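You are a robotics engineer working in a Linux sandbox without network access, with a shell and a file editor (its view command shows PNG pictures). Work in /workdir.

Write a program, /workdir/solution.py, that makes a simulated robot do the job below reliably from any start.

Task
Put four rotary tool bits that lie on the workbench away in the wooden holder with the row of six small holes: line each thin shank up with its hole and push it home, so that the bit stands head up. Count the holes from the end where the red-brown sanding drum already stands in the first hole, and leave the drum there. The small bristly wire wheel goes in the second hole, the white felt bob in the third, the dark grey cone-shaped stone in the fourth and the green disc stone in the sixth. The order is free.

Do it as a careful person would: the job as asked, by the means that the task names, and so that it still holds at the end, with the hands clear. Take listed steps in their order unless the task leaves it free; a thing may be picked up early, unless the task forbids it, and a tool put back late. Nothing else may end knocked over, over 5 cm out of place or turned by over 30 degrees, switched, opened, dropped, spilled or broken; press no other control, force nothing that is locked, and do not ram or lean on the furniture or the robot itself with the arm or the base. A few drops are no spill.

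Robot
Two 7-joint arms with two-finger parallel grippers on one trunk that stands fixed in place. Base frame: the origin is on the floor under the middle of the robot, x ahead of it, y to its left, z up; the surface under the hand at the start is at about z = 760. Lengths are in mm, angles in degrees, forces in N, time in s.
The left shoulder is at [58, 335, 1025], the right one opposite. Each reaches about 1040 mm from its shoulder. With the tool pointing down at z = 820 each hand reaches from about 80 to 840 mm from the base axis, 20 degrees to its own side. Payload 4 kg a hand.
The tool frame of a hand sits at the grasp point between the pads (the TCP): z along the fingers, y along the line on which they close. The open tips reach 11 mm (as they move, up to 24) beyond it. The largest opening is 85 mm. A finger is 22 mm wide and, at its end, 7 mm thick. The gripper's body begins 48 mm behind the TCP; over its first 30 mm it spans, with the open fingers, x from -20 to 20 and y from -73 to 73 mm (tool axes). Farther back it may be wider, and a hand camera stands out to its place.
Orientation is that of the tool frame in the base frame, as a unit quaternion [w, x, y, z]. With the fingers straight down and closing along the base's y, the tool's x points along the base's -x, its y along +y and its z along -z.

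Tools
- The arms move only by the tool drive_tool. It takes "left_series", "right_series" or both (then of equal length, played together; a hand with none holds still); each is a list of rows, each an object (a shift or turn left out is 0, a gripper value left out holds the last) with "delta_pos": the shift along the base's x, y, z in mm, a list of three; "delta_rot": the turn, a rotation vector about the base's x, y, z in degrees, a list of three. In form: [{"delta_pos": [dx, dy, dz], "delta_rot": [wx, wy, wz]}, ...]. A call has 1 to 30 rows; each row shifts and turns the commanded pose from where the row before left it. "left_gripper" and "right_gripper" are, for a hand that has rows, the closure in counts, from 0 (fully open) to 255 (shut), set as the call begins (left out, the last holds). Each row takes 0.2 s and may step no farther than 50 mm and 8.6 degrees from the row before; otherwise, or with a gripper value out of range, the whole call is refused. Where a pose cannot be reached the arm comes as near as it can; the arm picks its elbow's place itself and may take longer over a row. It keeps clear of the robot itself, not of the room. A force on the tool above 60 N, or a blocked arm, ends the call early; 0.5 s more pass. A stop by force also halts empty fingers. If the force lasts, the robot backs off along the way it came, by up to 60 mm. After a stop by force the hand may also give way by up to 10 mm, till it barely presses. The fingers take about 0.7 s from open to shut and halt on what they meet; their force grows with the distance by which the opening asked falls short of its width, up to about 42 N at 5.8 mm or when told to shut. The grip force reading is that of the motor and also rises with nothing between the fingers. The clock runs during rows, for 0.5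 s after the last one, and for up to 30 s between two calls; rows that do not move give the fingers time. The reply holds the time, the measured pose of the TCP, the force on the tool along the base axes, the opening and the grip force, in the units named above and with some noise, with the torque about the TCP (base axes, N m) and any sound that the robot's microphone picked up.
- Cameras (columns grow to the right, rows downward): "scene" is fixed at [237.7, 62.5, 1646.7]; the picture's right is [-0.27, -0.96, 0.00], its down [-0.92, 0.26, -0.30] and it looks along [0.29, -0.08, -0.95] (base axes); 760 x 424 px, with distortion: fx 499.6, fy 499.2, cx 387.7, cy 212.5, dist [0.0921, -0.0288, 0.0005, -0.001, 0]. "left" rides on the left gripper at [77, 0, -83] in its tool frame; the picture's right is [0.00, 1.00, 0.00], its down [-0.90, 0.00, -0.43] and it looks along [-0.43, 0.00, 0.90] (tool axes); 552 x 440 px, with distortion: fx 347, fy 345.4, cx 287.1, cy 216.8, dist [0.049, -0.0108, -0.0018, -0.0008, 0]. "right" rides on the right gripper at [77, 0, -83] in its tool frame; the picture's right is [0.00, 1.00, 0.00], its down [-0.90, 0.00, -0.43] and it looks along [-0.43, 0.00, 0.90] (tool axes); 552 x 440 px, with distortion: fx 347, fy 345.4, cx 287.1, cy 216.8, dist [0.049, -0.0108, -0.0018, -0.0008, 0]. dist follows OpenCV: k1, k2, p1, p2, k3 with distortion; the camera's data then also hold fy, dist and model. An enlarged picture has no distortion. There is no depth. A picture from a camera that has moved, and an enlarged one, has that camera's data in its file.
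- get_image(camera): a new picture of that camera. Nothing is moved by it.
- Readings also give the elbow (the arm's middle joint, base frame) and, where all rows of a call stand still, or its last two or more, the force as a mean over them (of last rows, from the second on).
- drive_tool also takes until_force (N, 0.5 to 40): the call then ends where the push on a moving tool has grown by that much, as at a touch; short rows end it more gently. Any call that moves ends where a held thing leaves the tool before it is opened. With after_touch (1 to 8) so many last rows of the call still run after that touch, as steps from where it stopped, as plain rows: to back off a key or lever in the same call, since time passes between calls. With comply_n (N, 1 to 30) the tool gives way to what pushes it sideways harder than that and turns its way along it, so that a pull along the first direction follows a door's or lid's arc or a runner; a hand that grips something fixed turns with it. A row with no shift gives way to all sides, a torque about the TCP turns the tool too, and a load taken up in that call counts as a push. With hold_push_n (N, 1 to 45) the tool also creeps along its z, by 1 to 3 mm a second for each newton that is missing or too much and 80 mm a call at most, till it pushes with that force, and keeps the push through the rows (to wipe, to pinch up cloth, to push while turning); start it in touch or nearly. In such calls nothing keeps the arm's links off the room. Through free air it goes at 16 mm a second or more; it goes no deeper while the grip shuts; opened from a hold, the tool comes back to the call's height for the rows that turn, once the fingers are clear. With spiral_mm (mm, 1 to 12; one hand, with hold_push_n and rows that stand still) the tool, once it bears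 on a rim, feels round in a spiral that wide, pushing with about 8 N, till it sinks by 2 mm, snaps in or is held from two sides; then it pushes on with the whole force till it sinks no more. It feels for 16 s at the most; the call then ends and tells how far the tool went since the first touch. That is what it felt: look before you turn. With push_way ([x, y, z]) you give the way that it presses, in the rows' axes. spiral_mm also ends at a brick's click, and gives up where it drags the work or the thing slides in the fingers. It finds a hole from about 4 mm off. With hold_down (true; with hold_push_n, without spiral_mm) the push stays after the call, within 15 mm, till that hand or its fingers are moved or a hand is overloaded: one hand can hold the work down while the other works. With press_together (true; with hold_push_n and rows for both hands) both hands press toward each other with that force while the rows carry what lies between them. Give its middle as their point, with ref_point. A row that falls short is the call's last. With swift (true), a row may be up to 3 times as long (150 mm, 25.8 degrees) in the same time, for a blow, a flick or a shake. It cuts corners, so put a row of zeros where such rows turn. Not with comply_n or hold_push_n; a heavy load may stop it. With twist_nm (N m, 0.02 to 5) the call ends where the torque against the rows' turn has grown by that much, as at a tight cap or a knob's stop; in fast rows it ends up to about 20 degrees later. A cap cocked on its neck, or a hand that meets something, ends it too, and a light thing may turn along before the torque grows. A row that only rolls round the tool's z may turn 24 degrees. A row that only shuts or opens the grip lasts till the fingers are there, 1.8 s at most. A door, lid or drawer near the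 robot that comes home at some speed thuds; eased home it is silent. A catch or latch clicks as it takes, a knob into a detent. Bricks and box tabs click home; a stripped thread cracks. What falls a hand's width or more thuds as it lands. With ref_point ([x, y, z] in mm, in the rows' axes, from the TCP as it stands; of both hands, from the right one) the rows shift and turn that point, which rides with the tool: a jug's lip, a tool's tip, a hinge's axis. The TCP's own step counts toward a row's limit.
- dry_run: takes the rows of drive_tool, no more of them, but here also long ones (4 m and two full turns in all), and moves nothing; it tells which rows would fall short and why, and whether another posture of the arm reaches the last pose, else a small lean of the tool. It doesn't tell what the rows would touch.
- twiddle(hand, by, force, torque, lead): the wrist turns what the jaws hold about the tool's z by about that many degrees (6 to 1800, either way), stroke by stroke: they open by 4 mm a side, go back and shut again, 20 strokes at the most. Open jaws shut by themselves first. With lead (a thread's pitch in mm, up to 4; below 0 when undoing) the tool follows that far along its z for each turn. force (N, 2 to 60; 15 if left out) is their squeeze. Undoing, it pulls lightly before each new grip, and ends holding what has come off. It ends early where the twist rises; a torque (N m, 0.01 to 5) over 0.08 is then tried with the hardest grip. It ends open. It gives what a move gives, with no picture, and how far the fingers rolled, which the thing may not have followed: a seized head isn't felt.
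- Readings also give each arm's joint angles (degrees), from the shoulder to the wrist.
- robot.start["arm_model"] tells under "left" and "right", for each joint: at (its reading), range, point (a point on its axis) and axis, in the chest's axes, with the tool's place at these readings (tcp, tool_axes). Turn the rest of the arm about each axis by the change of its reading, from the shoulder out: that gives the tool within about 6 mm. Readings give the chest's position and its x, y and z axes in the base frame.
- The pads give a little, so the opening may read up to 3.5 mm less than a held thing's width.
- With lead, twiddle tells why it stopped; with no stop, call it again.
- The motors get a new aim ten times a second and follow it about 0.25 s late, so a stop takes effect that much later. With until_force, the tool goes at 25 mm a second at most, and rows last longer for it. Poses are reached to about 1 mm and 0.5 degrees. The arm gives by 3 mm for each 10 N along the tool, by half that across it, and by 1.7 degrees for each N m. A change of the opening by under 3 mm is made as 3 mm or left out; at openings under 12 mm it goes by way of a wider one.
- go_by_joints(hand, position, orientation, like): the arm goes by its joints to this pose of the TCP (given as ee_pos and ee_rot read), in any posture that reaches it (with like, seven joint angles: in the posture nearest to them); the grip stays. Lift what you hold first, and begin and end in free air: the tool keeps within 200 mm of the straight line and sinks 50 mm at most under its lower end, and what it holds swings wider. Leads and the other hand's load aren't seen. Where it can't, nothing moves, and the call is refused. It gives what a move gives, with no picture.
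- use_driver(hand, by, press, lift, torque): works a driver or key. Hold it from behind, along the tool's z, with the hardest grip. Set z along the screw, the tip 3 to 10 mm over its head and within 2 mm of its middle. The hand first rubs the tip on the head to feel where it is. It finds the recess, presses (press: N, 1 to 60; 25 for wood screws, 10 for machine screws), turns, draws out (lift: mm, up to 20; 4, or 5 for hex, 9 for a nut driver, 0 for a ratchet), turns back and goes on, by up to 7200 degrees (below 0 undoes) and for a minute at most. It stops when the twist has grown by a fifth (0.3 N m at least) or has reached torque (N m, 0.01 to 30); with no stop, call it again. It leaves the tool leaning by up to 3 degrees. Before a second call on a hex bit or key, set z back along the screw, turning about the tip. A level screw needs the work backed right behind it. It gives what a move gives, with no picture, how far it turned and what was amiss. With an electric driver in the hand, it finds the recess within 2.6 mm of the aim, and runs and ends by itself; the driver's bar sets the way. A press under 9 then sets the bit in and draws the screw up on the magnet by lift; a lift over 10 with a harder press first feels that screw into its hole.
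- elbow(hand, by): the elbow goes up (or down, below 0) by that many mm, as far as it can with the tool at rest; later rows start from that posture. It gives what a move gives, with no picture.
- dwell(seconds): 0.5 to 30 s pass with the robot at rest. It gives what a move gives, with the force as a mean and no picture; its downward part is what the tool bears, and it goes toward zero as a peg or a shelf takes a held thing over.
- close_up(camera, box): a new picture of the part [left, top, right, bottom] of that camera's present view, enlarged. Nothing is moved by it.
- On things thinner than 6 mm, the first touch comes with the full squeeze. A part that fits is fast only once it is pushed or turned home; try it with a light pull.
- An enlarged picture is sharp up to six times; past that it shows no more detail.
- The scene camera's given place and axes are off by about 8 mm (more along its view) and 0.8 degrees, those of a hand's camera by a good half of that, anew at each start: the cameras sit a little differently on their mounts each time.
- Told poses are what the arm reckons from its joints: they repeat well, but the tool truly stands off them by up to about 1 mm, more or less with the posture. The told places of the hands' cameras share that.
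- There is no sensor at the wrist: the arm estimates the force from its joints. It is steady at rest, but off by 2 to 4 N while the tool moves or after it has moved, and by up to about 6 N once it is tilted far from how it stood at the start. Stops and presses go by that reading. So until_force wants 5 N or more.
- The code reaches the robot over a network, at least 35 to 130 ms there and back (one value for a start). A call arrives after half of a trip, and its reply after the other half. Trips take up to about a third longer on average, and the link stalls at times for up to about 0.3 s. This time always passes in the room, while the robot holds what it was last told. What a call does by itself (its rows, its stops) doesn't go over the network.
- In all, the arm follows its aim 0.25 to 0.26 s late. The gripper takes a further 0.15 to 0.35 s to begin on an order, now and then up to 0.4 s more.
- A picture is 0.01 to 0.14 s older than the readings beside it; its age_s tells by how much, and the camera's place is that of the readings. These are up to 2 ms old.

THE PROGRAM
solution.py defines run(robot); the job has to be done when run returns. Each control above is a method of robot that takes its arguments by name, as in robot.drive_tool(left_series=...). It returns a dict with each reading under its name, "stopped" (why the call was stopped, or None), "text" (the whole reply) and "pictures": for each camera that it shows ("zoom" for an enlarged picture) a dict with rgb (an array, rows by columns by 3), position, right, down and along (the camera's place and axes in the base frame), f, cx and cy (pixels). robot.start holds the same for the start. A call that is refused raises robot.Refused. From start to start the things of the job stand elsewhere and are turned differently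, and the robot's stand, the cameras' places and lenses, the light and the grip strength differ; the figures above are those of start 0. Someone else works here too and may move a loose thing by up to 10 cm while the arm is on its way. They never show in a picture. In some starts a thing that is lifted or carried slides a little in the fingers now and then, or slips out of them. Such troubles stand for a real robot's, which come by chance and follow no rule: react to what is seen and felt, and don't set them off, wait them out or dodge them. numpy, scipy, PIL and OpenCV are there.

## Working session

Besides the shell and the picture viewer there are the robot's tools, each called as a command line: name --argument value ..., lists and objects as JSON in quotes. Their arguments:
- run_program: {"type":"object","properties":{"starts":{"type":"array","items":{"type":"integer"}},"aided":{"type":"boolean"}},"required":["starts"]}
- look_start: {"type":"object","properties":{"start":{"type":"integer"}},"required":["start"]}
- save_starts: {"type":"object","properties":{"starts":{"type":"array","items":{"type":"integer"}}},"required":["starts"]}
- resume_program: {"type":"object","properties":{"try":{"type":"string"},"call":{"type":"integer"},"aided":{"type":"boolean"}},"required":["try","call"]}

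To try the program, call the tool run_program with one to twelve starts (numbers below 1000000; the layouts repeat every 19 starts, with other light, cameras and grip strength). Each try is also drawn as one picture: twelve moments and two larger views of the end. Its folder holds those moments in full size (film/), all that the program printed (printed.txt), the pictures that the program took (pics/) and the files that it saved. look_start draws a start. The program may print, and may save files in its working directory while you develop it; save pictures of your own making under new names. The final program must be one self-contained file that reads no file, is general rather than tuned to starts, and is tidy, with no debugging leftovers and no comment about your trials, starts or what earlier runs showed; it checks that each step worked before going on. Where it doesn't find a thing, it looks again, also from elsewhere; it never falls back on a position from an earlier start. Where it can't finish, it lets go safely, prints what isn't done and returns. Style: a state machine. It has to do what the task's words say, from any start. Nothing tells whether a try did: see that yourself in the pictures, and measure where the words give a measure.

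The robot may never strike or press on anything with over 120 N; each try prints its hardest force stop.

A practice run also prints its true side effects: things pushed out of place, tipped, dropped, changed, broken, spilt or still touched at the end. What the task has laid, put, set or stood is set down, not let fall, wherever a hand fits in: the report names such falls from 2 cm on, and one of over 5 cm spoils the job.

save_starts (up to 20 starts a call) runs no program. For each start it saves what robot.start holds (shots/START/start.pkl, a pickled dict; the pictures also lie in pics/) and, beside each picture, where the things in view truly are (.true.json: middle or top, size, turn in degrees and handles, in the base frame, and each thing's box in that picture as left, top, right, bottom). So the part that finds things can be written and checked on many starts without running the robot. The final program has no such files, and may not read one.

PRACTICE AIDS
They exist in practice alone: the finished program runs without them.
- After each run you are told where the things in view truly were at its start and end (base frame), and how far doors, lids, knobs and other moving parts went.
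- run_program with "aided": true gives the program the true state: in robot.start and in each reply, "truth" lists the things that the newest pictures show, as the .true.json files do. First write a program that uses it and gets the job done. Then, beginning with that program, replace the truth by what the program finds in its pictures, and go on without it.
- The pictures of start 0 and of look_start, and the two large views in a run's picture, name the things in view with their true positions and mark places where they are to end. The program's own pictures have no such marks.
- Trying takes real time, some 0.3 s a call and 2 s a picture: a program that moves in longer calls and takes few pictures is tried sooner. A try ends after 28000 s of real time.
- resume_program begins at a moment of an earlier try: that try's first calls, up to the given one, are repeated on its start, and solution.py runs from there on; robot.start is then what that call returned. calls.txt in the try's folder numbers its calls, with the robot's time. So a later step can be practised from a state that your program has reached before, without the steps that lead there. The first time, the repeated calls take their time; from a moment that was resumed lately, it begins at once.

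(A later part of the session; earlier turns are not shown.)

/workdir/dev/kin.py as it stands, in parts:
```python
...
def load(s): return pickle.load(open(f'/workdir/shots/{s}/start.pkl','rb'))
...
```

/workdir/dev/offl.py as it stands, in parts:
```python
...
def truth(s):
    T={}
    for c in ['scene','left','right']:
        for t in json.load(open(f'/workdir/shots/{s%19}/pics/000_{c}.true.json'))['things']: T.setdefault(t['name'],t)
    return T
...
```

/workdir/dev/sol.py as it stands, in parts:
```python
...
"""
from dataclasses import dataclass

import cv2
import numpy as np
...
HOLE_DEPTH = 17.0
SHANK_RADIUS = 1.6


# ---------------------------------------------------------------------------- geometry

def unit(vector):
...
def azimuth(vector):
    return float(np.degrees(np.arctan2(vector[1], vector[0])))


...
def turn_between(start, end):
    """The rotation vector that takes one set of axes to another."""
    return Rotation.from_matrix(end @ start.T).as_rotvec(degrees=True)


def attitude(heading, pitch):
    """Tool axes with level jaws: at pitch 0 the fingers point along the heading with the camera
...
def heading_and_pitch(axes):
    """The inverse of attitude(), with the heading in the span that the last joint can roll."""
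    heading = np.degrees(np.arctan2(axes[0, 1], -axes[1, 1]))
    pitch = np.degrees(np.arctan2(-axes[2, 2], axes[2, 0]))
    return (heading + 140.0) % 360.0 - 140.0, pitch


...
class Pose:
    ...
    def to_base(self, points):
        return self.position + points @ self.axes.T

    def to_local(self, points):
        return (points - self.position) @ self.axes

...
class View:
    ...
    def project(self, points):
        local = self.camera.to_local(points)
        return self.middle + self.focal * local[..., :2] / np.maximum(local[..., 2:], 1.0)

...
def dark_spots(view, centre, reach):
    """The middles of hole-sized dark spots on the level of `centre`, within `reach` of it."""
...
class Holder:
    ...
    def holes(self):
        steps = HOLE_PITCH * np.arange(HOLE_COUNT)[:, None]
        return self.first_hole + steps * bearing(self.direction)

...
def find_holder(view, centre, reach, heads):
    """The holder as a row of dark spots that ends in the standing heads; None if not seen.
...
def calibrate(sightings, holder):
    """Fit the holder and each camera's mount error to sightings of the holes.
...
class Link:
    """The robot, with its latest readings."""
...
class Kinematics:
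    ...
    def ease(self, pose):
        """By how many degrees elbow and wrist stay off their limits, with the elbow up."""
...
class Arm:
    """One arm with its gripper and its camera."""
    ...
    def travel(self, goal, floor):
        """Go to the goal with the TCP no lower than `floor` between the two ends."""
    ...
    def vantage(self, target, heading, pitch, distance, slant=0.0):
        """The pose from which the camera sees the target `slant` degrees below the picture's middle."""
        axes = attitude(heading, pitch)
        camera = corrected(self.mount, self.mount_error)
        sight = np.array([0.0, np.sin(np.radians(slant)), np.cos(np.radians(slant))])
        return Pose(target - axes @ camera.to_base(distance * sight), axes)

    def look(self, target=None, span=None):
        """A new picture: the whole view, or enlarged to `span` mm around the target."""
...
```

```bash
cd /workdir && cat src/5_arm.py && cat solution.py && cat dev/build.sh dev/offl.py dev/mont.py
```

```text
# ---------------------------------------------------------------------------- the arms

class Setback(Exception):
    """A step did not work; the job goes on from a safe state."""


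class Link:
    """The robot, with its latest readings."""

    def __init__(self, robot):
        self.robot = robot
        self.readings = dict(robot.start)

    def call(self, control, **arguments):
        try:
            reply = getattr(self.robot, control)(**arguments)
        except self.robot.Refused as refusal:
            raise Setback(f"{control} was refused: {refusal}") from refusal
        self.readings.update(reply)
        return reply


class Kinematics:
    """An arm's joints, for judging poses and choosing postures."""

    def __init__(self, start, side):
        model = start["arm_model"][side]
        chest = Pose(np.array(start["chest position"]), np.array(start["chest axes"]).T)
        self.zero = np.array(model["at"])
        self.limits = np.array(model["range"])
        self.points = chest.to_base(np.array(model["point"]))
        self.axes = unit(np.array(model["axis"]) @ chest.axes.T)
        self.tool = Pose(chest.to_base(np.array(model["tcp"])), chest.axes @ np.array(model["tool_axes"]).T)
        self.shoulder, elbow, wrist = self.points[[1, 3, 5]]
        self.upper_arm = np.linalg.norm(elbow - self.shoulder)
        self.forearm = np.linalg.norm(wrist - elbow)
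        self.hand = np.linalg.norm(self.tool.position - wrist)

    def forward(self, angles):
        """The tool's pose, and a point on each joint's axis with that axis."""
        link, points, axes = Pose(np.zeros(3), np.eye(3)), [], []
        for point, axis, change in zip(self.points, self.axes, angles - self.zero):
            points.append(link.to_base(point))
            axes.append(link.axes @ axis)
            turned = link.axes @ turn(axis * change)
            link = Pose(points[-1] - turned @ point, turned)
        return Pose(link.to_base(self.tool.position), link.axes @ self.tool.axes), np.array(points), np.array(axes)

    def wrist(self, pose):
        return pose.position - self.hand * pose.axes[:, 2]

    def ease(self, pose):
        """By how many degrees elbow and wrist stay off their limits, with the elbow up."""
        span = self.wrist(pose) - self.shoulder
        distance = np.linalg.norm(span)
        along = (distance ** 2 + self.upper_arm ** 2 - self.forearm ** 2) / (2 * distance)
        if abs(along) >= self.upper_arm:
            return -90.0
        upwards = unit(UP - unit(span) * unit(span)[2])
        upper_arm = along * unit(span) + np.sqrt(self.upper_arm ** 2 - along ** 2) * upwards
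        elbow_bend = angle_between(upper_arm, span - upper_arm)
        wrist_bend = angle_between(span - upper_arm, pose.axes[:, 2])
        return min(elbow_bend - 20.0, self.limits[3, 1] - elbow_bend, self.limits[5, 1] - wrist_bend)

    def posture(self, pose):
        """Joint angles for the pose with the elbow up and the wrist not flipped, or None."""
        best, best_room = None, 0.0
        for wrist_bend in (60.0, -30.0):
            for roll in (-110.0, 0.0, 110.0):
                swing = azimuth(self.wrist(pose) - self.shoulder) * self.axes[0, 2]
                angles = self.solve(pose, np.array([swing, 40.0, 0.0, 85.0, 0.0, wrist_bend, roll]))
                if angles is not None and abs(angles[4]) < 110.0:
                    room = np.minimum(angles - self.limits[:, 0], self.limits[:, 1] - angles).min()
                    if room > best_room:
                        best, best_room = angles, room
        return best

    def solve(self, pose, angles):
        for _ in range(50):
            tool, points, axes = self.forward(angles)
            error = np.concatenate([(pose.position - tool.position) / self.hand,
                                    np.radians(turn_between(tool.axes, pose.axes))])
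            if np.linalg.norm(error) < 3e-3:
                return angles
            jacobian = np.vstack([np.cross(axes, tool.position - points).T / self.hand, axes.T])
            step = np.degrees(jacobian.T @ np.linalg.solve(jacobian @ jacobian.T + 1e-3 * np.eye(6), error))
            angles = np.clip(angles + step * min(1.0, 20.0 / np.abs(step).max()), *self.limits.T)
        return None


class Arm:
    """One arm with its gripper and its camera."""

    FULL_OPENING = 85.0
    ROW_LIMIT = 30
    ROW_TURN = 8.0
    MAX_ZOOM = 6.0

    def __init__(self, link, side):
        self.link, self.side = link, side
        self.outward = 1.0 if side == "left" else -1.0
        self.kinematics = Kinematics(link.robot.start, side)
        self.aim = self.pose
        self.mount_error = np.zeros(6)
        self.plain = link.robot.start["pictures"][side]
        camera = View(self.plain, self.mount_error).told
        self.mount = Pose(self.pose.to_local(camera.position), self.pose.axes.T @ camera.axes)

    def reading(self, name):
        return self.link.readings[f"{self.side}_{name}"]

    @property
    def pose(self):
        axes = Rotation.from_quat(np.roll(self.reading("ee_rot"), -1)).as_matrix()
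        return Pose(np.array(self.reading("ee_pos"), float), axes)

    @property
    def opening(self):
        return self.reading("finger_gap")

    def is_at(self, pose, shift=4.0, angle=2.0):
        return (np.linalg.norm(self.pose.position - pose.position) < shift
                and np.linalg.norm(turn_between(self.pose.axes, pose.axes)) < angle)

    def rows(self, path):
        return [{"delta_pos": (end.position - start.position).tolist(),
                 "delta_rot": turn_between(start.axes, end.axes).tolist()}
                for start, end in zip([self.aim] + path, path)]

    def drive(self, path, **options):
        """Follow the poses, one to a row.  Returns False if the arm was stopped on the way."""
        for first in range(0, len(path), self.ROW_LIMIT):
            part = path[first:first + self.ROW_LIMIT]
            reply = self.link.call("drive_tool", **{f"{self.side}_series": self.rows(part)}, **options)
            if reply["stopped"] or not self.is_at(part[-1], 8.0, 4.0):
                self.aim = self.pose
                return False
            self.aim = part[-1]
        return True

    def line(self, goal, step):
        shift, rotation = goal.position - self.aim.position, turn_between(self.aim.axes, goal.axes)
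        count = int(max(np.linalg.norm(shift) / step, np.linalg.norm(rotation) / self.ROW_TURN)) + 1
        return [Pose(self.aim.position + shift * part, turn(rotation * part) @ self.aim.axes)
                for part in np.arange(1, count + 1) / count]

    def move(self, goal, step=25.0):
        """Go straight to the goal through free air and come to rest."""
        if not self.drive(self.line(goal, step) + [goal]):
            raise Setback(f"the {self.side} arm did not get to its goal")

    def feel(self, goal, force, step=2.0):
        """Go slowly towards the goal.  Returns True if something was touched on the way."""
        return not self.drive(self.line(goal, step), until_force=force)

    def arc(self, goal):
        """A path on which the tool changes its heading only while it points well down."""
        heading, pitch = heading_and_pitch(self.aim.axes)
        new_heading, new_pitch = heading_and_pitch(goal.axes)
        corners = [(heading, pitch), (new_heading, new_pitch)]
        if abs(new_heading - heading) > 70.0:
            corners[1:1] = [(heading, np.clip(pitch, 70.0, 100.0)), (new_heading, np.clip(new_pitch, 70.0, 100.0))]
        corners = np.array(corners)
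        progress = np.append(0.0, np.cumsum(np.linalg.norm(np.diff(corners, axis=0), axis=1) + 1e-3))
        first_rest = turn_between(attitude(heading, pitch), self.aim.axes)
        last_rest = turn_between(attitude(new_heading, new_pitch), goal.axes)
        shift = goal.position - self.aim.position
        angle = progress[-1] + np.linalg.norm(first_rest) + np.linalg.norm(last_rest)
        count = int(max(np.linalg.norm(shift) / 40.0, angle / self.ROW_TURN)) + 1
        path = []
        for part in np.arange(1, count + 1) / count:
            axes = attitude(*(np.interp(part * progress[-1], progress, column) for column in corners.T))
            rest = first_rest * (1 - part) + last_rest * part
            path.append(Pose(self.aim.position + shift * part, turn(rest) @ axes))
        return path + [goal]

    def can_follow(self, path):
        thinned = path[::-1][::len(path) // self.ROW_LIMIT + 1][::-1]
        reply = self.link.call("dry_run", **{f"{self.side}_series": self.rows(thinned)})
        return "fall short" not in reply["text"]

    def travel(self, goal, floor):
        """Go to the goal with the TCP no lower than `floor` between the two ends."""
        over_goal = goal.shifted(UP * max(0.0, floor - goal.position[2]))
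        self.rise_to(floor)
        path = self.arc(over_goal)
        if not (self.can_follow(path) and self.drive(path)):
            self.swing(goal.shifted(UP * max(0.0, floor + 70.0 - goal.position[2])), floor + 70.0)
        if not self.is_at(goal):
            self.move(goal)

    def rise_to(self, height):
        if self.aim.position[2] < height - 2.0:
            self.drive(self.line(self.aim.shifted(UP * (height - self.aim.position[2])), 25.0))

    def swing(self, goal, floor):
        """Go to the goal by the joints, into a posture that leaves them room."""
        self.rise_to(floor)
        arguments = {"hand": self.side, "position": goal.position.tolist(),
                     "orientation": np.roll(Rotation.from_matrix(goal.axes).as_quat(), 1).tolist()}
        posture = self.kinematics.posture(goal)
        if posture is not None:
            arguments["like"] = posture.tolist()
        self.link.call("go_by_joints", **arguments)
        self.aim = goal if self.is_at(goal) else self.pose
        if self.aim is not goal:
            raise Setback(f"the {self.side} arm did not get to its goal")

    def set_opening(self, width):
        counts = int(round(255 * (1 - np.clip(width / self.FULL_OPENING, 0.0, 1.0))))
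        self.drive([self.aim], **{f"{self.side}_gripper": counts})

    def vantage(self, target, heading, pitch, distance, slant=0.0):
        """The pose from which the camera sees the target `slant` degrees below the picture's middle."""
        axes = attitude(heading, pitch)
        camera = corrected(self.mount, self.mount_error)
        sight = np.array([0.0, np.sin(np.radians(slant)), np.cos(np.radians(slant))])
        return Pose(target - axes @ camera.to_base(distance * sight), axes)

    def look(self, target=None, span=None):
        """A new picture: the whole view, or enlarged to `span` mm around the target."""
        size = np.array(self.plain["rgb"].shape[1::-1], float)
        middle, half = size / 2, size / 2
        if target is not None:
            local = corrected(self.mount, self.mount_error).to_local(self.pose.to_local(target))
            scale = self.plain["f"] / max(local[2], 30.0)
            half = size / 2 * np.clip(span * scale / size[1], 1 / self.MAX_ZOOM, 1.0)
            middle = np.clip([self.plain["cx"], self.plain["cy"]] + scale * local[:2], half, size - half)
        box = [int(round(edge)) for edge in np.concatenate([middle - half, middle + half])]
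        reply = self.link.call("close_up", camera=self.side, box=box)
        return View(reply["pictures"]["zoom"], self.mount_error)

import sys,pickle,time; sys.path.insert(0,'/workdir/dev')
from sol import *
np.set_printoptions(precision=2,suppress=True,linewidth=200)
def run(robot):
    link=Link(robot); arms={s:Arm(link,s) for s in ('left','right')}
    data={'survey':[],'close':[],'zoom':[],'cal':[]}
    def park(a): a.travel(Pose(np.array([430,a.outward*430,1010.]),attitude(-a.outward*20,75)),900)
    T={t['name']:t for t in robot.start['truth']}
    def note():
        for t in link.readings.get('truth',[]): T[t['name']]=t
    def raw(a): return link.readings['pictures']['zoom']
    holder=None
    for side,(x,y) in [('left',(470,220)),('right',(500,-100))]:
        a=arms[side]
        if side=='right': park(arms['left'])
        a.travel(a.vantage(np.array([x,y,760.]),0,65,390),900)
        v=a.look(); note(); data['survey'].append((side,raw(a),dict(T)))
        h=find_holder(v,np.array([x,y,782.]),330,{0:25.}); holder=holder or h
        print('survey',side,h)
        for n in T:
            if n in('wire brush wheel','felt polishing bob','cone grinding stone','disc grinding stone','engraving burr') and v.shows(np.array(T[n]['centre']),20):
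                a.look(np.array(T[n]['centre']),70); data['zoom'].append((side,n,raw(a),T[n]))
    sight=[]
    for side in ('right','left'):
        a=arms[side]; o=a.outward; tgt=holder.holes[1:].mean(axis=0)
        for H,e in [(-o*70,45),(0,65),(0,100),(90,85),(180-o*45,115)]:
            P=a.vantage(tgt,H,e,230); ease=a.kinematics.ease(P)
            if ease<10: print('skip',side,H,e,ease); continue
            a.travel(P,880)
            v=a.look(tgt,150); data['cal'].append((side,raw(a)))
            sp=dark_spots(v,tgt,90); n=0
            for i in range(1,6):
                d=np.linalg.norm(sp-holder.holes[i],axis=1)
                if len(d) and d.min()<15: sight.append((side,v,i,v.project(sp[d.argmin()]))); n+=1
            if n<5 or len(sp)>6: print(side,H,e,len(sp),n)
        park(a)
    holder,err,miss=calibrate(sight,holder); note()
    print(holder.first_hole-T['sanding drum']['centre']+[0,0,4],'%.2f'%holder.direction,err,'%.2f'%miss)
    for s in err: arms[s].mount_error=err[s]
    data['err']=err; data['holder']=(holder.first_hole,holder.direction)
    for n in ('wire brush wheel','felt polishing bob','cone grinding stone','disc grinding stone'):
        P=np.array(T[n]['centre']); side='left' if n.startswith('wire') else 'right'; a=arms[side]; vs=[]
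        H=azimuth(P-a.kinematics.shoulder)
        for e in (48,82):
            a.travel(a.vantage(P,H,e,210),870); a.look(P,85); note(); vs.append(raw(a))
        data['close'].append((side,n,vs,T[n]))
        if side=='left': park(a)
    pickle.dump(data,open('data.pkl','wb'))
#!/bin/bash
cd /workdir; cat src/[0-9]*.py > dev/sol.py
import sys,json,pickle,glob,os; sys.path.insert(0,'/workdir/dev')
import numpy as np, cv2
from PIL import Image
from sol import *
np.set_printoptions(precision=2,suppress=True,linewidth=200)
def startview(s,c):
    st=pickle.load(open(f'/workdir/shots/{s}/start.pkl','rb')); p=dict(st.get('pictures',st)[c])
    K=np.array([[p['f'],0,p['cx']],[0,p['fy'],p['cy']],[0,0,1]]);K2=K.copy();K2[1,1]=p['f']
    p['rgb']=cv2.undistort(p['rgb'],K,np.array(p['dist']),None,K2)
    return View(p,np.zeros(6))
def truth(s):
    T={}
    for c in ['scene','left','right']:
        for t in json.load(open(f'/workdir/shots/{s%19}/pics/000_{c}.true.json'))['things']: T.setdefault(t['name'],t)
    return T
def loadpic(path):
    p=json.load(open(path[:-4]+'.json')); p['rgb']=np.array(Image.open(path).convert('RGB')); return p
import sys
from PIL import Image
# usage: mont.py out cols scale files...
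out,cols,sc=sys.argv[1],int(sys.argv[2]),float(sys.argv[3])
ims=[Image.open(f).convert('RGB') for f in sys.argv[4:]]
ims=[i.resize((int(i.width*sc),int(i.height*sc)),Image.LANCZOS) for i in ims]
w=max(i.width for i in ims);h=max(i.height for i in ims)
rows=(len(ims)+cols-1)//cols
M=Image.new('RGB',(w*cols,h*rows))
for k,i in enumerate(ims): M.paste(i,((k%cols)*w,(k//cols)*h))
M.save(out)
```

```bash
cd /workdir && ls runs runs/010_start1 runs/010_start1/pics | head -80; tail -8 runs/010_start1/calls.txt | cut -c1-400; cat runs/010_start1/printed.txt | cut -c1-300
```

```text
runs:
002_start0
003_start0
004_start0
005_start0
006_start0
007_start0
008_start1
010_start1
010_start13
010_start4

runs/010_start1:
calls.txt
film
film.png
pics
printed.txt
solution.py

runs/010_start1/pics:
000_left.json
000_left.png
000_right.json
000_right.png
000_scene.json
000_scene.png
004_zoom.json
004_zoom.png
005_zoom.json
005_zoom.png
006_zoom.json
006_zoom.png
012_zoom.json
012_zoom.png
013_zoom.json
013_zoom.png
014_zoom.json
014_zoom.png
015_zoom.json
015_zoom.png
018_zoom.json
018_zoom.png
022_zoom.json
022_zoom.png
025_zoom.json
025_zoom.png
030_zoom.json
030_zoom.png
037_zoom.json
037_zoom.png
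041_zoom.json
041_zoom.png
044_zoom.json
044_zoom.png
048_zoom.json
048_zoom.png
40 56.2 s drive_tool
41 56.3 s close_up
42 57.2 s drive_tool
43 57.3 s dry_run
44 62.5 s drive_tool
45 62.6 s dry_run
46 66.9 s go_by_joints
47 71.1 s drive_tool
survey left None
survey right Holder(first_hole=array([592.63,  79.54, 782.  ]), direction=-90.00095399067816)
right 0 65 7 5
skip right 0 100 -7.258784626743889
right 90 85 7 5
right 225.0 115 7 5
skip left 0 100 -90.0
left 90 85 7 5
[ 0.88 -0.31 -0.04] -89.94 {'left': array([-2.27, -2.51, -3.16, -0.12, -0.03, -0.21]), 'right': array([ 1.07,  3.24, -5.19,  0.04, -0.09, -0.06])} 0.57
Traceback (most recent call last):
  File "solution.py", line 45, in run
    a.travel(a.vantage(P,H,e,210),870); a.look(P,85); note(); vs.append(raw(a))
    ~~~~~~~~^^^^^^^^^^^^^^^^^^^^^^^^^^
  File "/workdir/dev/sol.py", line 447, in travel
    self.move(goal)
    ~~~~~~~~~^^^^^^
  File "/workdir/dev/sol.py", line 407, in move
    raise Setback(f"the {self.side} arm did not get to its goal")
sol.Setback: the left arm did not get to its goal
```

View /workdir/start0/pics/000_scene.png

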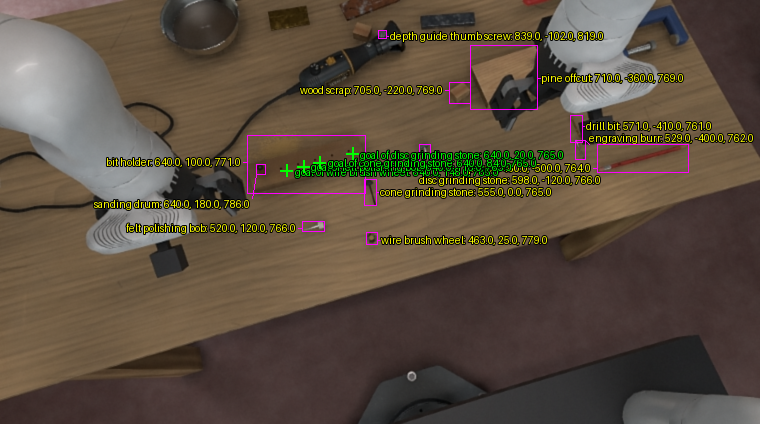

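```bash
cd /workdir && bash dev/build.sh && cat > dev/t1.py <<'E'
from offl import *
class R: pass
for s in range(19):
    st=pickle.load(open(f'/workdir/shots/{s}/start.pkl','rb'))
    r=R(); r.start=st
    try: L=Link(r); A={k:Arm(L,k) for k in('left','right')}
    except Exception as e: print(e, st.keys()); break
    T=truth(s)
    w=T.get('wire brush wheel'); h=T['bit holder']
    P=np.array(w['centre']) if w else None
    if P is None: print(s,'no wheel'); continue
    a=A['left']; H=azimuth(P-a.kinematics.shoulder)
    print(s,np.array(h['centre'])[:2],P,'H%.0f'%H,[round(a.kinematics.ease(a.vantage(P,H,e,210))) for e in (40,48,65,82,100)], a.kinematics.shoulder)
print(w)
print(A['left'].kinematics.limits)
E
cd dev && python t1.py
```

```text
0 [640. 100.] [463.  25. 779.] H-37 [-8, 2, 24, 48, 41] [  58.17  335.09 1024.9 ]
1 [590.   0.] [513. 194. 779.] H-17 [-14, -4, 18, 42, 45] [  58.77  335.19 1024.8 ]
2 [640.  50.] [586.  14. 779.] H-31 [12, 21, 44, 52, 3] [  60.   335.6 1024.6]
3 [590. 100.] [353. 324. 779.] H-2 [-90, -90, -10, 11, 32] [  57.87  334.79 1025.  ]
4 [590.   0.] [377. -22. 779.] H-49 [-14, -4, 18, 42, 45] [  60.67  335.59 1024.7 ]
5 [590. 100.] [552. 378. 779.] H5 [-11, -2, 21, 45, 43] [  62.47  334.69 1024.7 ]
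6 [590.  50.] [526. 294. 779.] H-5 [-15, -5, 17, 40, 46] [  57.17  334.49 1024.7 ]
7 [590.  50.] [444. 306. 779.] H-4 [-90, -21, 3, 25, 49] [  57.97  334.89 1024.8 ]
8 [590. 100.] [581. 393. 779.] H6 [-4, 5, 27, 52, 38] [  56.77  334.29 1024.8 ]
9 [540.  50.] [334.   5. 779.] H-50 [-25, -13, 10, 33, 51] [  59.37  335.09 1024.6 ]
10 [540.  50.] [307. 189. 779.] H-31 [-90, -90, -11, 10, 30] [  59.4  335.1 1024.7]
11 [590. 100.] [446.  24. 779.] H-39 [-10, -1, 22, 46, 43] [  58.47  335.29 1024.9 ]
12 [640.   0.] [500. 235. 779.] H-13 [-19, -9, 14, 37, 48] [  59.47  335.49 1024.8 ]
13 [590.  50.] [436. 123. 779.] H-29 [-24, -12, 11, 33, 50] [  59.97  335.29 1024.8 ]
14 [640.  50.] [411. 267. 779.] H-11 [-90, -28, -1, 21, 43] [  58.97  335.19 1024.7 ]
15 [640.   0.] [615. 184. 779.] H-15 [4, 13, 36, 62, 25] [  60.3  335.6 1024.9]
16 [540.  50.] [526. 188. 779.] H-17 [-11, -2, 21, 45, 43] [  57.47  334.59 1024.6 ]
17 [540. 100.] [423. 196. 779.] H-21 [-90, -20, 4, 26, 50] [  58.47  335.09 1024.6 ]
18 [540. 100.] [452. 423. 779.] H13 [-90, -17, 6, 28, 53] [  57.7  334.9 1024.9]
{'name': 'wire brush wheel', 'centre': [452.0, 423.0, 779.0], 'size': [19.0, 19.0, 39.0], 'yaw': -52.0, 'tilt': 0, 'foot_top_z': [760.0, 799.0], 'box': [236, 221, 249, 234]}
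[[-175.  175.]
 [-126.  126.]
 [-175.  175.]
 [   2.  145.]
 [-175.  175.]
 [-117.  117.]
 [-175.  175.]]
```

```bash
cd /workdir && cat > src/6_room.py <<'E'


# ---------------------------------------------------------------------------- room to move

@dataclass
class Solid:
    """A box about its pose whose upright sides are swollen by a radius; so also a cylinder."""
    pose: Pose
    half: np.ndarray
    radius: float = 0.0

    def distance(self, points):
        beyond = np.maximum(np.abs(self.pose.to_local(points)) - self.half, 0.0)
        sideways = np.maximum(np.hypot(beyond[..., 0], beyond[..., 1]) - self.radius, 0.0)
        return np.hypot(sideways, beyond[..., 2])


def hand_boxes(opening):
    """The hand as boxes in the tool frame, each as its low and its high corner."""
    inner, tip = opening / 2, np.interp(opening, [30.0, 85.0], [FINGERTIP, 11.0])
    finger = np.array([[(-PAD_HALF_WIDTH, inner, tip - 38), (PAD_HALF_WIDTH, inner + 7, tip)],
                       [(-PAD_HALF_WIDTH, inner, tip - 38), (PAD_HALF_WIDTH, inner + 13, tip - 4)],
                       [(-17, inner, -48), (17, min(inner + 35, 73), tip - 36)]])
    body = np.array([[(-20, -73, -100), (20, 73, -48)],
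                     [(-38, -38, -165), (38, 38, -78)],
                     [(-57, -20, -120), (0, 20, -78)],
                     [(0, -23, -112), (99, 23, -75)],
                     [(0, -45, -165), (80, 45, -140)],
                     [(-46, -46, -355), (46, 46, -165)]])
    return np.concatenate([finger, np.sort(finger * [1, -1, 1], axis=1), body])


@lru_cache(maxsize=None)
def hand_points(opening):
    """Points all over the hand's boxes, close together on the small ones."""
    points = []
    for low, high in hand_boxes(opening):
        steps = np.stack(np.meshgrid(*[np.linspace(0.0, 1.0, 5)] * 3), axis=-1).reshape(-1, 3)
        points.append(low + (high - low) * steps[np.any(steps % 1.0 == 0.0, axis=1)])
    return np.concatenate(points)


def hand_solids(pose, opening):
    return [Solid(Pose(pose.to_base((low + high) / 2), pose.axes), (high - low) / 2)
            for low, high in hand_boxes(opening)]


def distance_to(solids, points):
    return min((solid.distance(points).min() for solid in solids), default=np.inf)


def clearance(pose, opening, solids):
    return distance_to(solids, pose.to_base(hand_points(round(opening))))
E
cat >> src/5_arm.py <<'E'

    def vantages(self, target, sights, depression, distance):
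        """Poses within easy reach from which the camera looks down at the target by this angle,
        along one of the azimuths `sights`.  Each comes with its azimuth and its ease."""
        for sight in sights:
            for slant in (-15.0, 0.0, 11.0):
                for heading, pitch in ((sight, depression), (sight + 180.0, 180.0 - depression)):
                    pose = self.vantage(target, heading, pitch - self.CAMERA_TILT - slant, distance, slant)
                    ease = self.kinematics.ease(pose)
                    if ease > 6.0 and can_roll_to(pose):
                        yield sight, ease, pose
E
python - <<'E'
import re
p='/workdir/src/5_arm.py'; s=open(p).read()
s=s.replace("    MAX_ZOOM = 6.0\n","    MAX_ZOOM = 6.0\n    CAMERA_TILT = 25.5\n")
s=s.replace('''class Arm:
''','''def can_roll_to(pose):
    return -115.0 <= heading_and_pitch(pose.axes)[0] <= 190.0


class Arm:
''')
open(p,'w').write(s)
p='/workdir/src/1_base.py'; s=open(p).read()
s=s.replace("from dataclasses import dataclass\n","from dataclasses import dataclass\nfrom functools import lru_cache\n")
s=s.replace("SHANK_RADIUS = 1.6\n","SHANK_RADIUS = 1.6\n\nFINGERTIP = 24.0\nPAD_HALF_WIDTH = 11.0\n")
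open(p,'w').write(s)
E
bash dev/build.sh
cat > solution.py <<'E'
import sys,pickle,time; sys.path.insert(0,'/workdir/dev')
from sol import *
np.set_printoptions(precision=2,suppress=True,linewidth=200)
def run(robot):
    link=Link(robot); arms={s:Arm(link,s) for s in ('left','right')}
    data={'survey':[],'close':[],'zoom':[],'cal':[]}
    def park(a): a.travel(Pose(np.array([430,a.outward*430,1010.]),attitude(-a.outward*20,75)),900)
    T={t['name']:t for t in robot.start['truth']}
    def note():
        for t in link.readings.get('truth',[]): T[t['name']]=t
    def raw(a): return link.readings['pictures']['zoom']
    def go(a,P,sights,dep,dist):
        c=[(min(e,30)-0.1*np.linalg.norm(turn_between(a.aim.axes,p.axes)),i,p) for i,(s,e,p) in enumerate(a.vantages(P,sights,dep,dist)) if p.to_base(hand_points(85))[:,2].min()>825]
        if not c: print('no vantage',a.side,P,sights,dep); return False
        a.travel(max(c)[2],885); return True
    holder=None
    for side,(x,y) in [('left',(470,250)),('right',(520,-100))]:
        a=arms[side]
        if side=='right': park(arms['left'])
        a.travel(a.vantage(np.array([x,y,760.]),0,65,390),900)
        v=a.look(); note(); data['survey'].append((side,raw(a),dict(T)))
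        h=find_holder(v,np.array([x,y,782.]),330,{0:25.}); holder=holder or h
        print('survey',side,h is not None)
    sight=[]
    for side in ('right','left'):
        a=arms[side]; o=a.outward; tgt=holder.holes[1:].mean(axis=0)
        for s,dep in [([-o*70],55),([0],88),([0],55),([o*70],55)]:
            if not go(a,tgt,s,dep,230): continue
            v=a.look(tgt,150); data['cal'].append((side,raw(a)))
            sp=dark_spots(v,tgt,90); n=0
            for i in range(1,6):
                d=np.linalg.norm(sp-holder.holes[i],axis=1)
                if len(d) and d.min()<15: sight.append((side,v,i,v.project(sp[d.argmin()]))); n+=1
            if n<5: print(side,s,dep,len(sp),n)
        park(a)
    holder,err,miss=calibrate(sight,holder); note()
    print(holder.first_hole-T['sanding drum']['centre']+[0,0,4],'%.2f'%holder.direction,err,'%.2f'%miss)
    for s in err: arms[s].mount_error=err[s]
    data['err']=err; data['holder']=(holder.first_hole,holder.direction)
    for n in ('wire brush wheel','felt polishing bob','cone grinding stone','disc grinding stone','engraving burr'):
        if n not in T: continue
        P=np.array(T[n]['centre']); side='left' if n.startswith('wire') else 'right'; a=arms[side]; vs=[]
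        for dep in (88,50):
            if go(a,P,range(-180,180,30),dep,210): a.look(P,85); note(); vs.append(raw(a))
        data['close'].append((side,n,vs,T[n]))
        if side=='left': park(a)
    pickle.dump(data,open('data.pkl','wb'))
E
```

```text
(no output)
```

run_program --starts '[1,4,13,10,18,21]' --aided true

```text
start 1: the program ran to its end; ended at 108 s after 95 calls; force stops 0; side effects: none; picture: runs/011_start1/film.png
truly, at the start (base frame, mm): wire brush wheel middle [513.0, 194.0, 779.0], turned -141.0 degrees; bit holder second hole top [590.0, 48.0, 765.0], turned -90.0 degrees; felt polishing bob middle [470.0, 20.0, 766.0], turned 0.0 degrees; bit holder third hole top [590.0, 16.0, 765.0], turned -90.0 degrees; cone grinding stone middle [505.0, -100.0, 765.0], turned -90.0 degrees; bit holder fourth hole top [590.0, -16.0, 765.0], turned -90.0 degrees; disc grinding stone middle [548.0, -220.0, 766.0], turned -90.0 degrees; bit holder sixth hole top [590.0, -80.0, 765.0], turned -90.0 degrees; sanding drum middle [590.0, 80.0, 786.0], turned -90.0 degrees; wood scrap middle [655.0, -320.0, 769.0], turned -70.0 degrees; bit holder middle [590.0, 0.0, 771.0], turned -90.0 degrees; depth guide thumb screw middle [789.0, -202.0, 819.0], turned to 0.0 degrees (shut 0.0, open 180.0); engraving burr middle [479.0, -500.0, 762.0], turned -90.0 degrees; shaft lock button middle [782.0, -174.0, 806.0], slid to -0.0 (shut 0.0, open 3.0); rotary tool cord middle [726.0, 347.0, 767.0]; rotary tool power switch middle [762.0, -94.0, 815.0], slid to 0.0 (shut 0.0, open 13.0)
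truly, at the end (base frame, mm): wire brush wheel middle [513.0, 194.0, 779.0], turned -141.0 degrees; bit holder second hole top [590.0, 48.0, 765.0], turned -90.0 degrees; felt polishing bob middle [470.0, 20.0, 766.0], turned 0.0 degrees; bit holder third hole top [590.0, 16.0, 765.0], turned -90.0 degrees; cone grinding stone middle [505.0, -100.0, 765.0], turned -90.0 degrees; bit holder fourth hole top [590.0, -16.0, 765.0], turned -90.0 degrees; disc grinding stone middle [548.0, -220.0, 766.0], turned -90.0 degrees; bit holder sixth hole top [590.0, -80.0, 765.0], turned -90.0 degrees; drill bit middle [521.0, -510.0, 761.0], turned -90.0 degrees; engraving burr middle [479.0, -500.0, 762.0], turned -90.0 degrees; pine offcut middle [660.0, -460.0, 769.0], turned -87.0 degrees; pencil middle [430.0, -600.0, 764.0], turned -90.0 degrees; wood scrap middle [655.0, -320.0, 769.0], turned -70.0 degrees; hand brush middle [785.0, -620.0, 799.0], turned -86.0 degrees; scaled steel bar middle [820.0, -350.0, 766.0], turned -102.0 degrees; depth guide bell middle [793.0, -219.0, 793.0], slid to -0.0 (shut 0.0, open 12.0)
truly, parts that move: depth guide thumb screw turns from 0 (shut) to 180 (open) degrees: 0 at the start, 0 to 0 on the way, 0 at the end; shaft lock button slides from 0 (shut) to 3 (open) mm: -0 at the start, -0 to -0 on the way, -0 at the end; rotary tool power switch slides from 0 (shut) to 13 (open) mm: 0 at the start, 0 to 0 on the way, 0 at the end; rotary tool speed dial turns from 0 (shut) to 180 (open) degrees: 120 at the start, 120 to 120 on the way, 120 at the end; g clamp screw bar turns from 0 (shut) to -200 (open) degrees: 0 at the start, 0 to 0 on the way, 0 at the end; depth guide bell slides from 0 (shut) to 12 (open) mm: -0 at the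 start, -0 to -0 on the way, -0 at the end
survey left False
survey right True
[ 0.67 -0.16  0.76] -89.99 {'left': array([-2.73, -1.89, -4.02,  0.01,  0.01, -0.19]), 'right': array([ 0.23,  3.38, -7.01,  0.02,  0.  ,  0.05])} 0.47

start 4: the program ran to its end; ended at 114 s after 95 calls; force stops 0; side effects: none; picture: runs/011_start4/film.png
truly, at the start (base frame, mm): wire brush wheel middle [377.0, -22.0, 779.0], turned -75.0 degrees; bit holder second hole top [590.0, 48.0, 765.0], turned -90.0 degrees; felt polishing bob middle [470.0, 20.0, 766.0], turned 0.0 degrees; bit holder third hole top [590.0, 16.0, 765.0], turned -90.0 degrees; cone grinding stone middle [505.0, -100.0, 765.0], turned -90.0 degrees; bit holder fourth hole top [590.0, -16.0, 765.0], turned -90.0 degrees; disc grinding stone middle [548.0, -220.0, 766.0], turned -90.0 degrees; bit holder sixth hole top [590.0, -80.0, 765.0], turned -90.0 degrees; sanding drum middle [590.0, 80.0, 786.0], turned -90.0 degrees; bit holder middle [590.0, 0.0, 771.0], turned -90.0 degrees; rotary tool speed dial middle [754.0, -61.0, 816.0], turned to 120.0 degrees (shut 0.0, open 180.0); wood scrap middle [655.0, -320.0, 769.0], turned -70.0 degrees; rotary tool cord middle [726.0, 347.0, 767.0]; engraving burr middle [479.0, -500.0, 762.0], turned -90.0 degrees; rotary tool power switch middle [762.0, -94.0, 815.0], slid to 0.0 (shut 0.0, open 13.0); drill bit middle [521.0, -510.0, 761.0], turned -90.0 degrees
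truly, at the end (base frame, mm): wire brush wheel middle [377.0, -22.0, 779.0], turned -75.0 degrees; bit holder second hole top [590.0, 48.0, 765.0], turned -90.0 degrees; felt polishing bob middle [470.0, 20.0, 766.0], turned 0.0 degrees; bit holder third hole top [590.0, 16.0, 765.0], turned -90.0 degrees; cone grinding stone middle [505.0, -100.0, 765.0], turned -90.0 degrees; bit holder fourth hole top [590.0, -16.0, 765.0], turned -90.0 degrees; disc grinding stone middle [548.0, -220.0, 766.0], turned -90.0 degrees; bit holder sixth hole top [590.0, -80.0, 765.0], turned -90.0 degrees; drill bit middle [521.0, -510.0, 761.0], turned -90.0 degrees; engraving burr middle [479.0, -500.0, 762.0], turned -90.0 degrees; pencil middle [430.0, -600.0, 764.0], turned -90.0 degrees; pine offcut middle [660.0, -460.0, 769.0], turned -87.0 degrees; g clamp screw bar middle [643.0, -634.0, 771.0], turned to 0.0 degrees (shut 0.0, open -200.0); wood scrap middle [655.0, -320.0, 769.0], turned -70.0 degrees; g clamp pad middle [643.0, -709.0, 771.0], slid to 0.0 (shut -39.0, open 39.0); g clamp middle [672.0, -708.0, 771.0], turned -90.0 degrees
truly, parts that move: rotary tool speed dial turns from 0 (shut) to 180 (open) degrees: 120 at the start, 120 to 120 on the way, 120 at the end; rotary tool power switch slides from 0 (shut) to 13 (open) mm: 0 at the start, 0 to 0 on the way, 0 at the end; depth guide thumb screw turns from 0 (shut) to 180 (open) degrees: 0 at the start, 0 to 0 on the way, 0 at the end; shaft lock button slides from 0 (shut) to 3 (open) mm: -0 at the start, -0 to -0 on the way, -0 at the end; g clamp screw bar turns from 0 (shut) to -200 (open) degrees: 0 at the start, 0 to 0 on the way, 0 at the end; g clamp pad slides from -39 (shut) to 39 (open)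 mm: 0 at the start, 0 to 0 on the way, 0 at the end; depth guide bell slides from 0 (shut) to 12 (open) mm: -0 at the start, -0 to -0 on the way, -0 at the end
survey left False
survey right True
[-0.27 -1.3   0.61] -90.02 {'left': array([-1.43,  2.37, -0.11, -0.34, -0.24, -0.14]), 'right': array([ 1.13,  4.98, -8.96,  0.5 , -0.14,  0.24])} 0.34

start 13: the program ran to its end; ended at 98 s after 85 calls; force stops 0; side effects: none; picture: runs/011_start13/film.png
truly, at the start (base frame, mm): wire brush wheel middle [436.0, 123.0, 779.0], turned -33.0 degrees; bit holder second hole top [590.0, 98.0, 765.0], turned -90.0 degrees; felt polishing bob middle [470.0, 70.0, 766.0], turned 0.0 degrees; bit holder third hole top [590.0, 66.0, 765.0], turned -90.0 degrees; cone grinding stone middle [505.0, -50.0, 765.0], turned -90.0 degrees; bit holder fourth hole top [590.0, 34.0, 765.0], turned -90.0 degrees; disc grinding stone middle [548.0, -170.0, 766.0], turned -90.0 degrees; bit holder sixth hole top [590.0, -30.0, 765.0], turned -90.0 degrees; wood scrap middle [655.0, -270.0, 769.0], turned -70.0 degrees; depth guide thumb screw middle [789.0, -152.0, 819.0], turned to 0.0 degrees (shut 0.0, open 180.0); bit holder middle [590.0, 50.0, 771.0], turned -90.0 degrees; shaft lock button middle [782.0, -124.0, 806.0], slid to -0.0 (shut 0.0, open 3.0); rotary tool power switch middle [762.0, -44.0, 815.0], slid to 0.0 (shut 0.0, open 13.0); sanding drum middle [590.0, 130.0, 786.0], turned -90.0 degrees; rotary tool speed dial middle [754.0, -11.0, 816.0], turned to 120.0 degrees (shut 0.0, open 180.0); depth guide middle [789.0, -150.0, 789.0], turned -166.0 degrees
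truly, at the end (base frame, mm): wire brush wheel middle [436.0, 123.0, 779.0], turned -33.0 degrees; bit holder second hole top [590.0, 98.0, 765.0], turned -90.0 degrees; felt polishing bob middle [470.0, 70.0, 766.0], turned 0.0 degrees; bit holder third hole top [590.0, 66.0, 765.0], turned -90.0 degrees; cone grinding stone middle [505.0, -50.0, 765.0], turned -90.0 degrees; bit holder fourth hole top [590.0, 34.0, 765.0], turned -90.0 degrees; disc grinding stone middle [548.0, -170.0, 766.0], turned -90.0 degrees; bit holder sixth hole top [590.0, -30.0, 765.0], turned -90.0 degrees; wood scrap middle [655.0, -270.0, 769.0], turned -70.0 degrees; bit holder middle [590.0, 50.0, 771.0], turned -90.0 degrees; rotary tool middle [763.0, -47.0, 786.0], turned -166.0 degrees; depth guide bell middle [793.0, -169.0, 793.0], slid to -0.0 (shut 0.0, open 12.0); rotary tool speed dial middle [754.0, -11.0, 816.0], turned to 120.0 degrees (shut 0.0, open 180.0); sanding drum middle [590.0, 130.0, 786.0], turned -90.0 degrees; pine offcut middle [660.0, -410.0, 769.0], turned -87.0 degrees; scaled steel bar middle [820.0, -300.0, 766.0], turned -102.0 degrees
truly, parts that move: depth guide thumb screw turns from 0 (shut) to 180 (open) degrees: 0 at the start, 0 to 0 on the way, 0 at the end; shaft lock button slides from 0 (shut) to 3 (open) mm: -0 at the start, -0 to -0 on the way, -0 at the end; rotary tool power switch slides from 0 (shut) to 13 (open) mm: 0 at the start, 0 to 0 on the way, 0 at the end; rotary tool speed dial turns from 0 (shut) to 180 (open) degrees: 120 at the start, 120 to 120 on the way, 120 at the end; depth guide bell slides from 0 (shut) to 12 (open) mm: -0 at the start, -0 to -0 on the way, -0 at the end
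survey left False
survey right True
[1.   0.39 0.09] -90.04 {'left': array([-2.47, -0.53,  6.1 ,  0.2 , -0.08,  0.15]), 'right': array([ 0.87, -0.66, -8.16,  0.14,  0.25,  0.23])} 0.66

start 10: the program ran to its end; ended at 99 s after 87 calls; force stops 0; side effects: none; picture: runs/011_start10/film.png
truly, at the start (base frame, mm): wire brush wheel middle [307.0, 189.0, 779.0], turned -156.0 degrees; bit holder second hole top [540.0, 98.0, 765.0], turned -90.0 degrees; felt polishing bob middle [420.0, 70.0, 766.0], turned 0.0 degrees; bit holder third hole top [540.0, 66.0, 765.0], turned -90.0 degrees; cone grinding stone middle [455.0, -50.0, 765.0], turned -90.0 degrees; bit holder fourth hole top [540.0, 34.0, 765.0], turned -90.0 degrees; disc grinding stone middle [498.0, -170.0, 766.0], turned -90.0 degrees; bit holder sixth hole top [540.0, -30.0, 765.0], turned -90.0 degrees; sanding drum middle [540.0, 130.0, 786.0], turned -90.0 degrees; bit holder middle [540.0, 50.0, 771.0], turned -90.0 degrees; wood scrap middle [605.0, -270.0, 769.0], turned -70.0 degrees; rotary tool power switch middle [712.0, -44.0, 815.0], slid to 0.0 (shut 0.0, open 13.0); rotary tool speed dial middle [704.0, -11.0, 816.0], turned to 120.0 degrees (shut 0.0, open 180.0); rotary tool cord middle [676.0, 398.0, 767.0]; depth guide thumb screw middle [739.0, -152.0, 819.0], turned to 0.0 degrees (shut 0.0, open 180.0); shaft lock button middle [732.0, -124.0, 806.0], slid to -0.0 (shut 0.0, open 3.0)
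truly, at the end (base frame, mm): wire brush wheel middle [307.0, 189.0, 779.0], turned -156.0 degrees; bit holder second hole top [540.0, 98.0, 765.0], turned -90.0 degrees; felt polishing bob middle [420.0, 70.0, 766.0], turned 0.0 degrees; bit holder third hole top [540.0, 66.0, 765.0], turned -90.0 degrees; cone grinding stone middle [455.0, -50.0, 765.0], turned -90.0 degrees; bit holder fourth hole top [540.0, 34.0, 765.0], turned -90.0 degrees; disc grinding stone middle [498.0, -170.0, 766.0], turned -90.0 degrees; bit holder sixth hole top [540.0, -30.0, 765.0], turned -90.0 degrees; engraving burr middle [429.0, -450.0, 762.0], turned -90.0 degrees; drill bit middle [471.0, -460.0, 761.0], turned -90.0 degrees; pine offcut middle [610.0, -410.0, 769.0], turned -87.0 degrees; pencil middle [380.0, -550.0, 764.0], turned -90.0 degrees; wood scrap middle [605.0, -270.0, 769.0], turned -70.0 degrees; g clamp screw bar middle [593.0, -584.0, 771.0], turned to 0.0 degrees (shut 0.0, open -200.0); g clamp pad middle [593.0, -659.0, 771.0], slid to 0.0 (shut -39.0, open 39.0); g clamp middle [622.0, -658.0, 771.0], turned -90.0 degrees
truly, parts that move: rotary tool power switch slides from 0 (shut) to 13 (open) mm: 0 at the start, 0 to 0 on the way, 0 at the end; rotary tool speed dial turns from 0 (shut) to 180 (open) degrees: 120 at the start, 120 to 120 on the way, 120 at the end; depth guide thumb screw turns from 0 (shut) to 180 (open) degrees: 0 at the start, 0 to 0 on the way, 0 at the end; shaft lock button slides from 0 (shut) to 3 (open) mm: -0 at the start, -0 to -0 on the way, -0 at the end; g clamp screw bar turns from 0 (shut) to -200 (open) degrees: 0 at the start, 0 to 0 on the way, 0 at the end; g clamp pad slides from -39 (shut) to 39 (open) mm: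 0 at the start, 0 to 0 on the way, 0 at the end; depth guide bell slides from 0 (shut) to 12 (open) mm: -0 at the start, -0 to -0 on the way, -0 at the end
survey left False
survey right True
[ 1.03  0.69 -0.17] -90.04 {'left': array([ 3.19,  1.44,  4.1 , -0.01,  0.34,  0.26]), 'right': array([-0.09,  0.86,  3.85, -0.06, -0.19, -0.19])} 0.95

start 18: the program ran to its end; ended at 103 s after 84 calls; force stops 0; side effects: none; picture: runs/011_start18/film.png
truly, at the start (base frame, mm): wire brush wheel middle [452.0, 423.0, 779.0], turned -52.0 degrees; bit holder second hole top [540.0, 148.0, 765.0], turned -90.0 degrees; felt polishing bob middle [420.0, 120.0, 766.0], turned 0.0 degrees; bit holder third hole top [540.0, 116.0, 765.0], turned -90.0 degrees; cone grinding stone middle [455.0, 0.0, 765.0], turned -90.0 degrees; bit holder fourth hole top [540.0, 84.0, 765.0], turned -90.0 degrees; disc grinding stone middle [498.0, -120.0, 766.0], turned -90.0 degrees; bit holder sixth hole top [540.0, 20.0, 765.0], turned -90.0 degrees; sanding drum middle [540.0, 180.0, 786.0], turned -90.0 degrees; rotary tool cord middle [676.0, 448.0, 767.0]; bit holder middle [540.0, 100.0, 771.0], turned -90.0 degrees; rotary tool speed dial middle [704.0, 39.0, 816.0], turned to 120.0 degrees (shut 0.0, open 180.0); rotary tool power switch middle [712.0, 6.0, 815.0], slid to 0.0 (shut 0.0, open 13.0); wood scrap middle [605.0, -220.0, 769.0], turned -70.0 degrees; depth guide thumb screw middle [739.0, -102.0, 819.0], turned to 0.0 degrees (shut 0.0, open 180.0); shaft lock button middle [732.0, -74.0, 806.0], slid to -0.0 (shut 0.0, open 3.0)
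truly, at the end (base frame, mm): wire brush wheel middle [452.0, 423.0, 779.0], turned -52.0 degrees; bit holder second hole top [540.0, 148.0, 765.0], turned -90.0 degrees; felt polishing bob middle [420.0, 120.0, 766.0], turned 0.0 degrees; bit holder third hole top [540.0, 116.0, 765.0], turned -90.0 degrees; cone grinding stone middle [455.0, 0.0, 765.0], turned -90.0 degrees; bit holder fourth hole top [540.0, 84.0, 765.0], turned -90.0 degrees; disc grinding stone middle [498.0, -120.0, 766.0], turned -90.0 degrees; bit holder sixth hole top [540.0, 20.0, 765.0], turned -90.0 degrees; engraving burr middle [429.0, -400.0, 762.0], turned -90.0 degrees; drill bit middle [471.0, -410.0, 761.0], turned -90.0 degrees; pine offcut middle [610.0, -360.0, 769.0], turned -87.0 degrees; pencil middle [380.0, -500.0, 764.0], turned -90.0 degrees; wood scrap middle [605.0, -220.0, 769.0], turned -70.0 degrees; g clamp screw bar middle [593.0, -534.0, 771.0], turned to 0.0 degrees (shut 0.0, open -200.0); scaled steel bar middle [770.0, -250.0, 766.0], turned -102.0 degrees; sanding drum middle [540.0, 180.0, 786.0], turned -90.0 degrees
truly, parts that move: rotary tool speed dial turns from 0 (shut) to 180 (open) degrees: 120 at the start, 120 to 120 on the way, 120 at the end; rotary tool power switch slides from 0 (shut) to 13 (open) mm: 0 at the start, 0 to 0 on the way, 0 at the end; depth guide thumb screw turns from 0 (shut) to 180 (open) degrees: 0 at the start, 0 to 0 on the way, 0 at the end; shaft lock button slides from 0 (shut) to 3 (open) mm: -0 at the start, -0 to -0 on the way, -0 at the end; g clamp screw bar turns from 0 (shut) to -200 (open) degrees: 0 at the start, 0 to 0 on the way, 0 at the end; depth guide bell slides from 0 (shut) to 12 (open) mm: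 -0 at the start, -0 to -0 on the way, -0 at the end
survey left True
survey right True
left [-70.0] 55 5 4
left [0] 55 5 2
left [70.0] 55 4 3
[ 0.96 -4.39 -1.47] -90.46 {'left': array([-10.84, -32.58,  -3.55,  -7.6 ,   2.68,  -1.62]), 'right': array([-8.35,  2.28,  6.79,  0.35,  1.41,  1.42])} 14.95

start 21: the program ran to its end; ended at 101 s after 91 calls; force stops 0; side effects: none; picture: runs/011_start21/film.png
truly, at the start (base frame, mm): wire brush wheel middle [586.0, 14.0, 779.0], turned -109.0 degrees; bit holder second hole top [640.0, 98.0, 765.0], turned -90.0 degrees; felt polishing bob middle [520.0, 70.0, 766.0], turned 0.0 degrees; bit holder third hole top [640.0, 66.0, 765.0], turned -90.0 degrees; cone grinding stone middle [555.0, -50.0, 765.0], turned -90.0 degrees; bit holder fourth hole top [640.0, 34.0, 765.0], turned -90.0 degrees; disc grinding stone middle [598.0, -170.0, 766.0], turned -90.0 degrees; bit holder sixth hole top [640.0, -30.0, 765.0], turned -90.0 degrees; wood scrap middle [705.0, -270.0, 769.0], turned -70.0 degrees; engraving burr middle [529.0, -450.0, 762.0], turned -90.0 degrees; drill bit middle [571.0, -460.0, 761.0], turned -90.0 degrees; sanding drum middle [640.0, 130.0, 786.0], turned -90.0 degrees; pine offcut middle [710.0, -410.0, 769.0], turned -87.0 degrees; bit holder middle [640.0, 50.0, 771.0], turned -90.0 degrees; depth guide thumb screw middle [839.0, -152.0, 819.0], turned to 0.0 degrees (shut 0.0, open 180.0); shaft lock button middle [832.0, -124.0, 806.0], slid to -0.0 (shut 0.0, open 3.0)
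truly, at the end (base frame, mm): wire brush wheel middle [586.0, 14.0, 779.0], turned -109.0 degrees; bit holder second hole top [640.0, 98.0, 765.0], turned -90.0 degrees; felt polishing bob middle [520.0, 70.0, 766.0], turned 0.0 degrees; bit holder third hole top [640.0, 66.0, 765.0], turned -90.0 degrees; cone grinding stone middle [555.0, -50.0, 765.0], turned -90.0 degrees; bit holder fourth hole top [640.0, 34.0, 765.0], turned -90.0 degrees; disc grinding stone middle [598.0, -170.0, 766.0], turned -90.0 degrees; bit holder sixth hole top [640.0, -30.0, 765.0], turned -90.0 degrees; drill bit middle [571.0, -460.0, 761.0], turned -90.0 degrees; engraving burr middle [529.0, -450.0, 762.0], turned -90.0 degrees; pencil middle [480.0, -550.0, 764.0], turned -90.0 degrees; pine offcut middle [710.0, -410.0, 769.0], turned -87.0 degrees; rotary tool cord middle [776.0, 397.0, 767.0]; sanding drum middle [640.0, 130.0, 786.0], turned -90.0 degrees
truly, parts that move: depth guide thumb screw turns from 0 (shut) to 180 (open) degrees: 0 at the start, 0 to 0 on the way, 0 at the end; shaft lock button slides from 0 (shut) to 3 (open) mm: -0 at the start, -0 to -0 on the way, -0 at the end; rotary tool power switch slides from 0 (shut) to 13 (open) mm: 0 at the start, 0 to 0 on the way, 0 at the end; rotary tool speed dial turns from 0 (shut) to 180 (open) degrees: 120 at the start, 120 to 120 on the way, 120 at the end; g clamp screw bar turns from 0 (shut) to -200 (open) degrees: 0 at the start, 0 to 0 on the way, 0 at the end; depth guide bell slides from 0 (shut) to 12 (open) mm: -0 at the start, -0 to -0 on the way, -0 at the end
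survey left False
survey right True
no vantage right [639.89  35.47 782.  ] [-70.0] 55
[ 0.2  -1.59 -1.28] -89.92 {'left': array([ 1.87,  0.05,  6.27, -0.6 , -0.18, -0.  ]), 'right': array([ 0.08,  1.34, -6.38,  0.05,  0.88, -0.32])} 1.64
```

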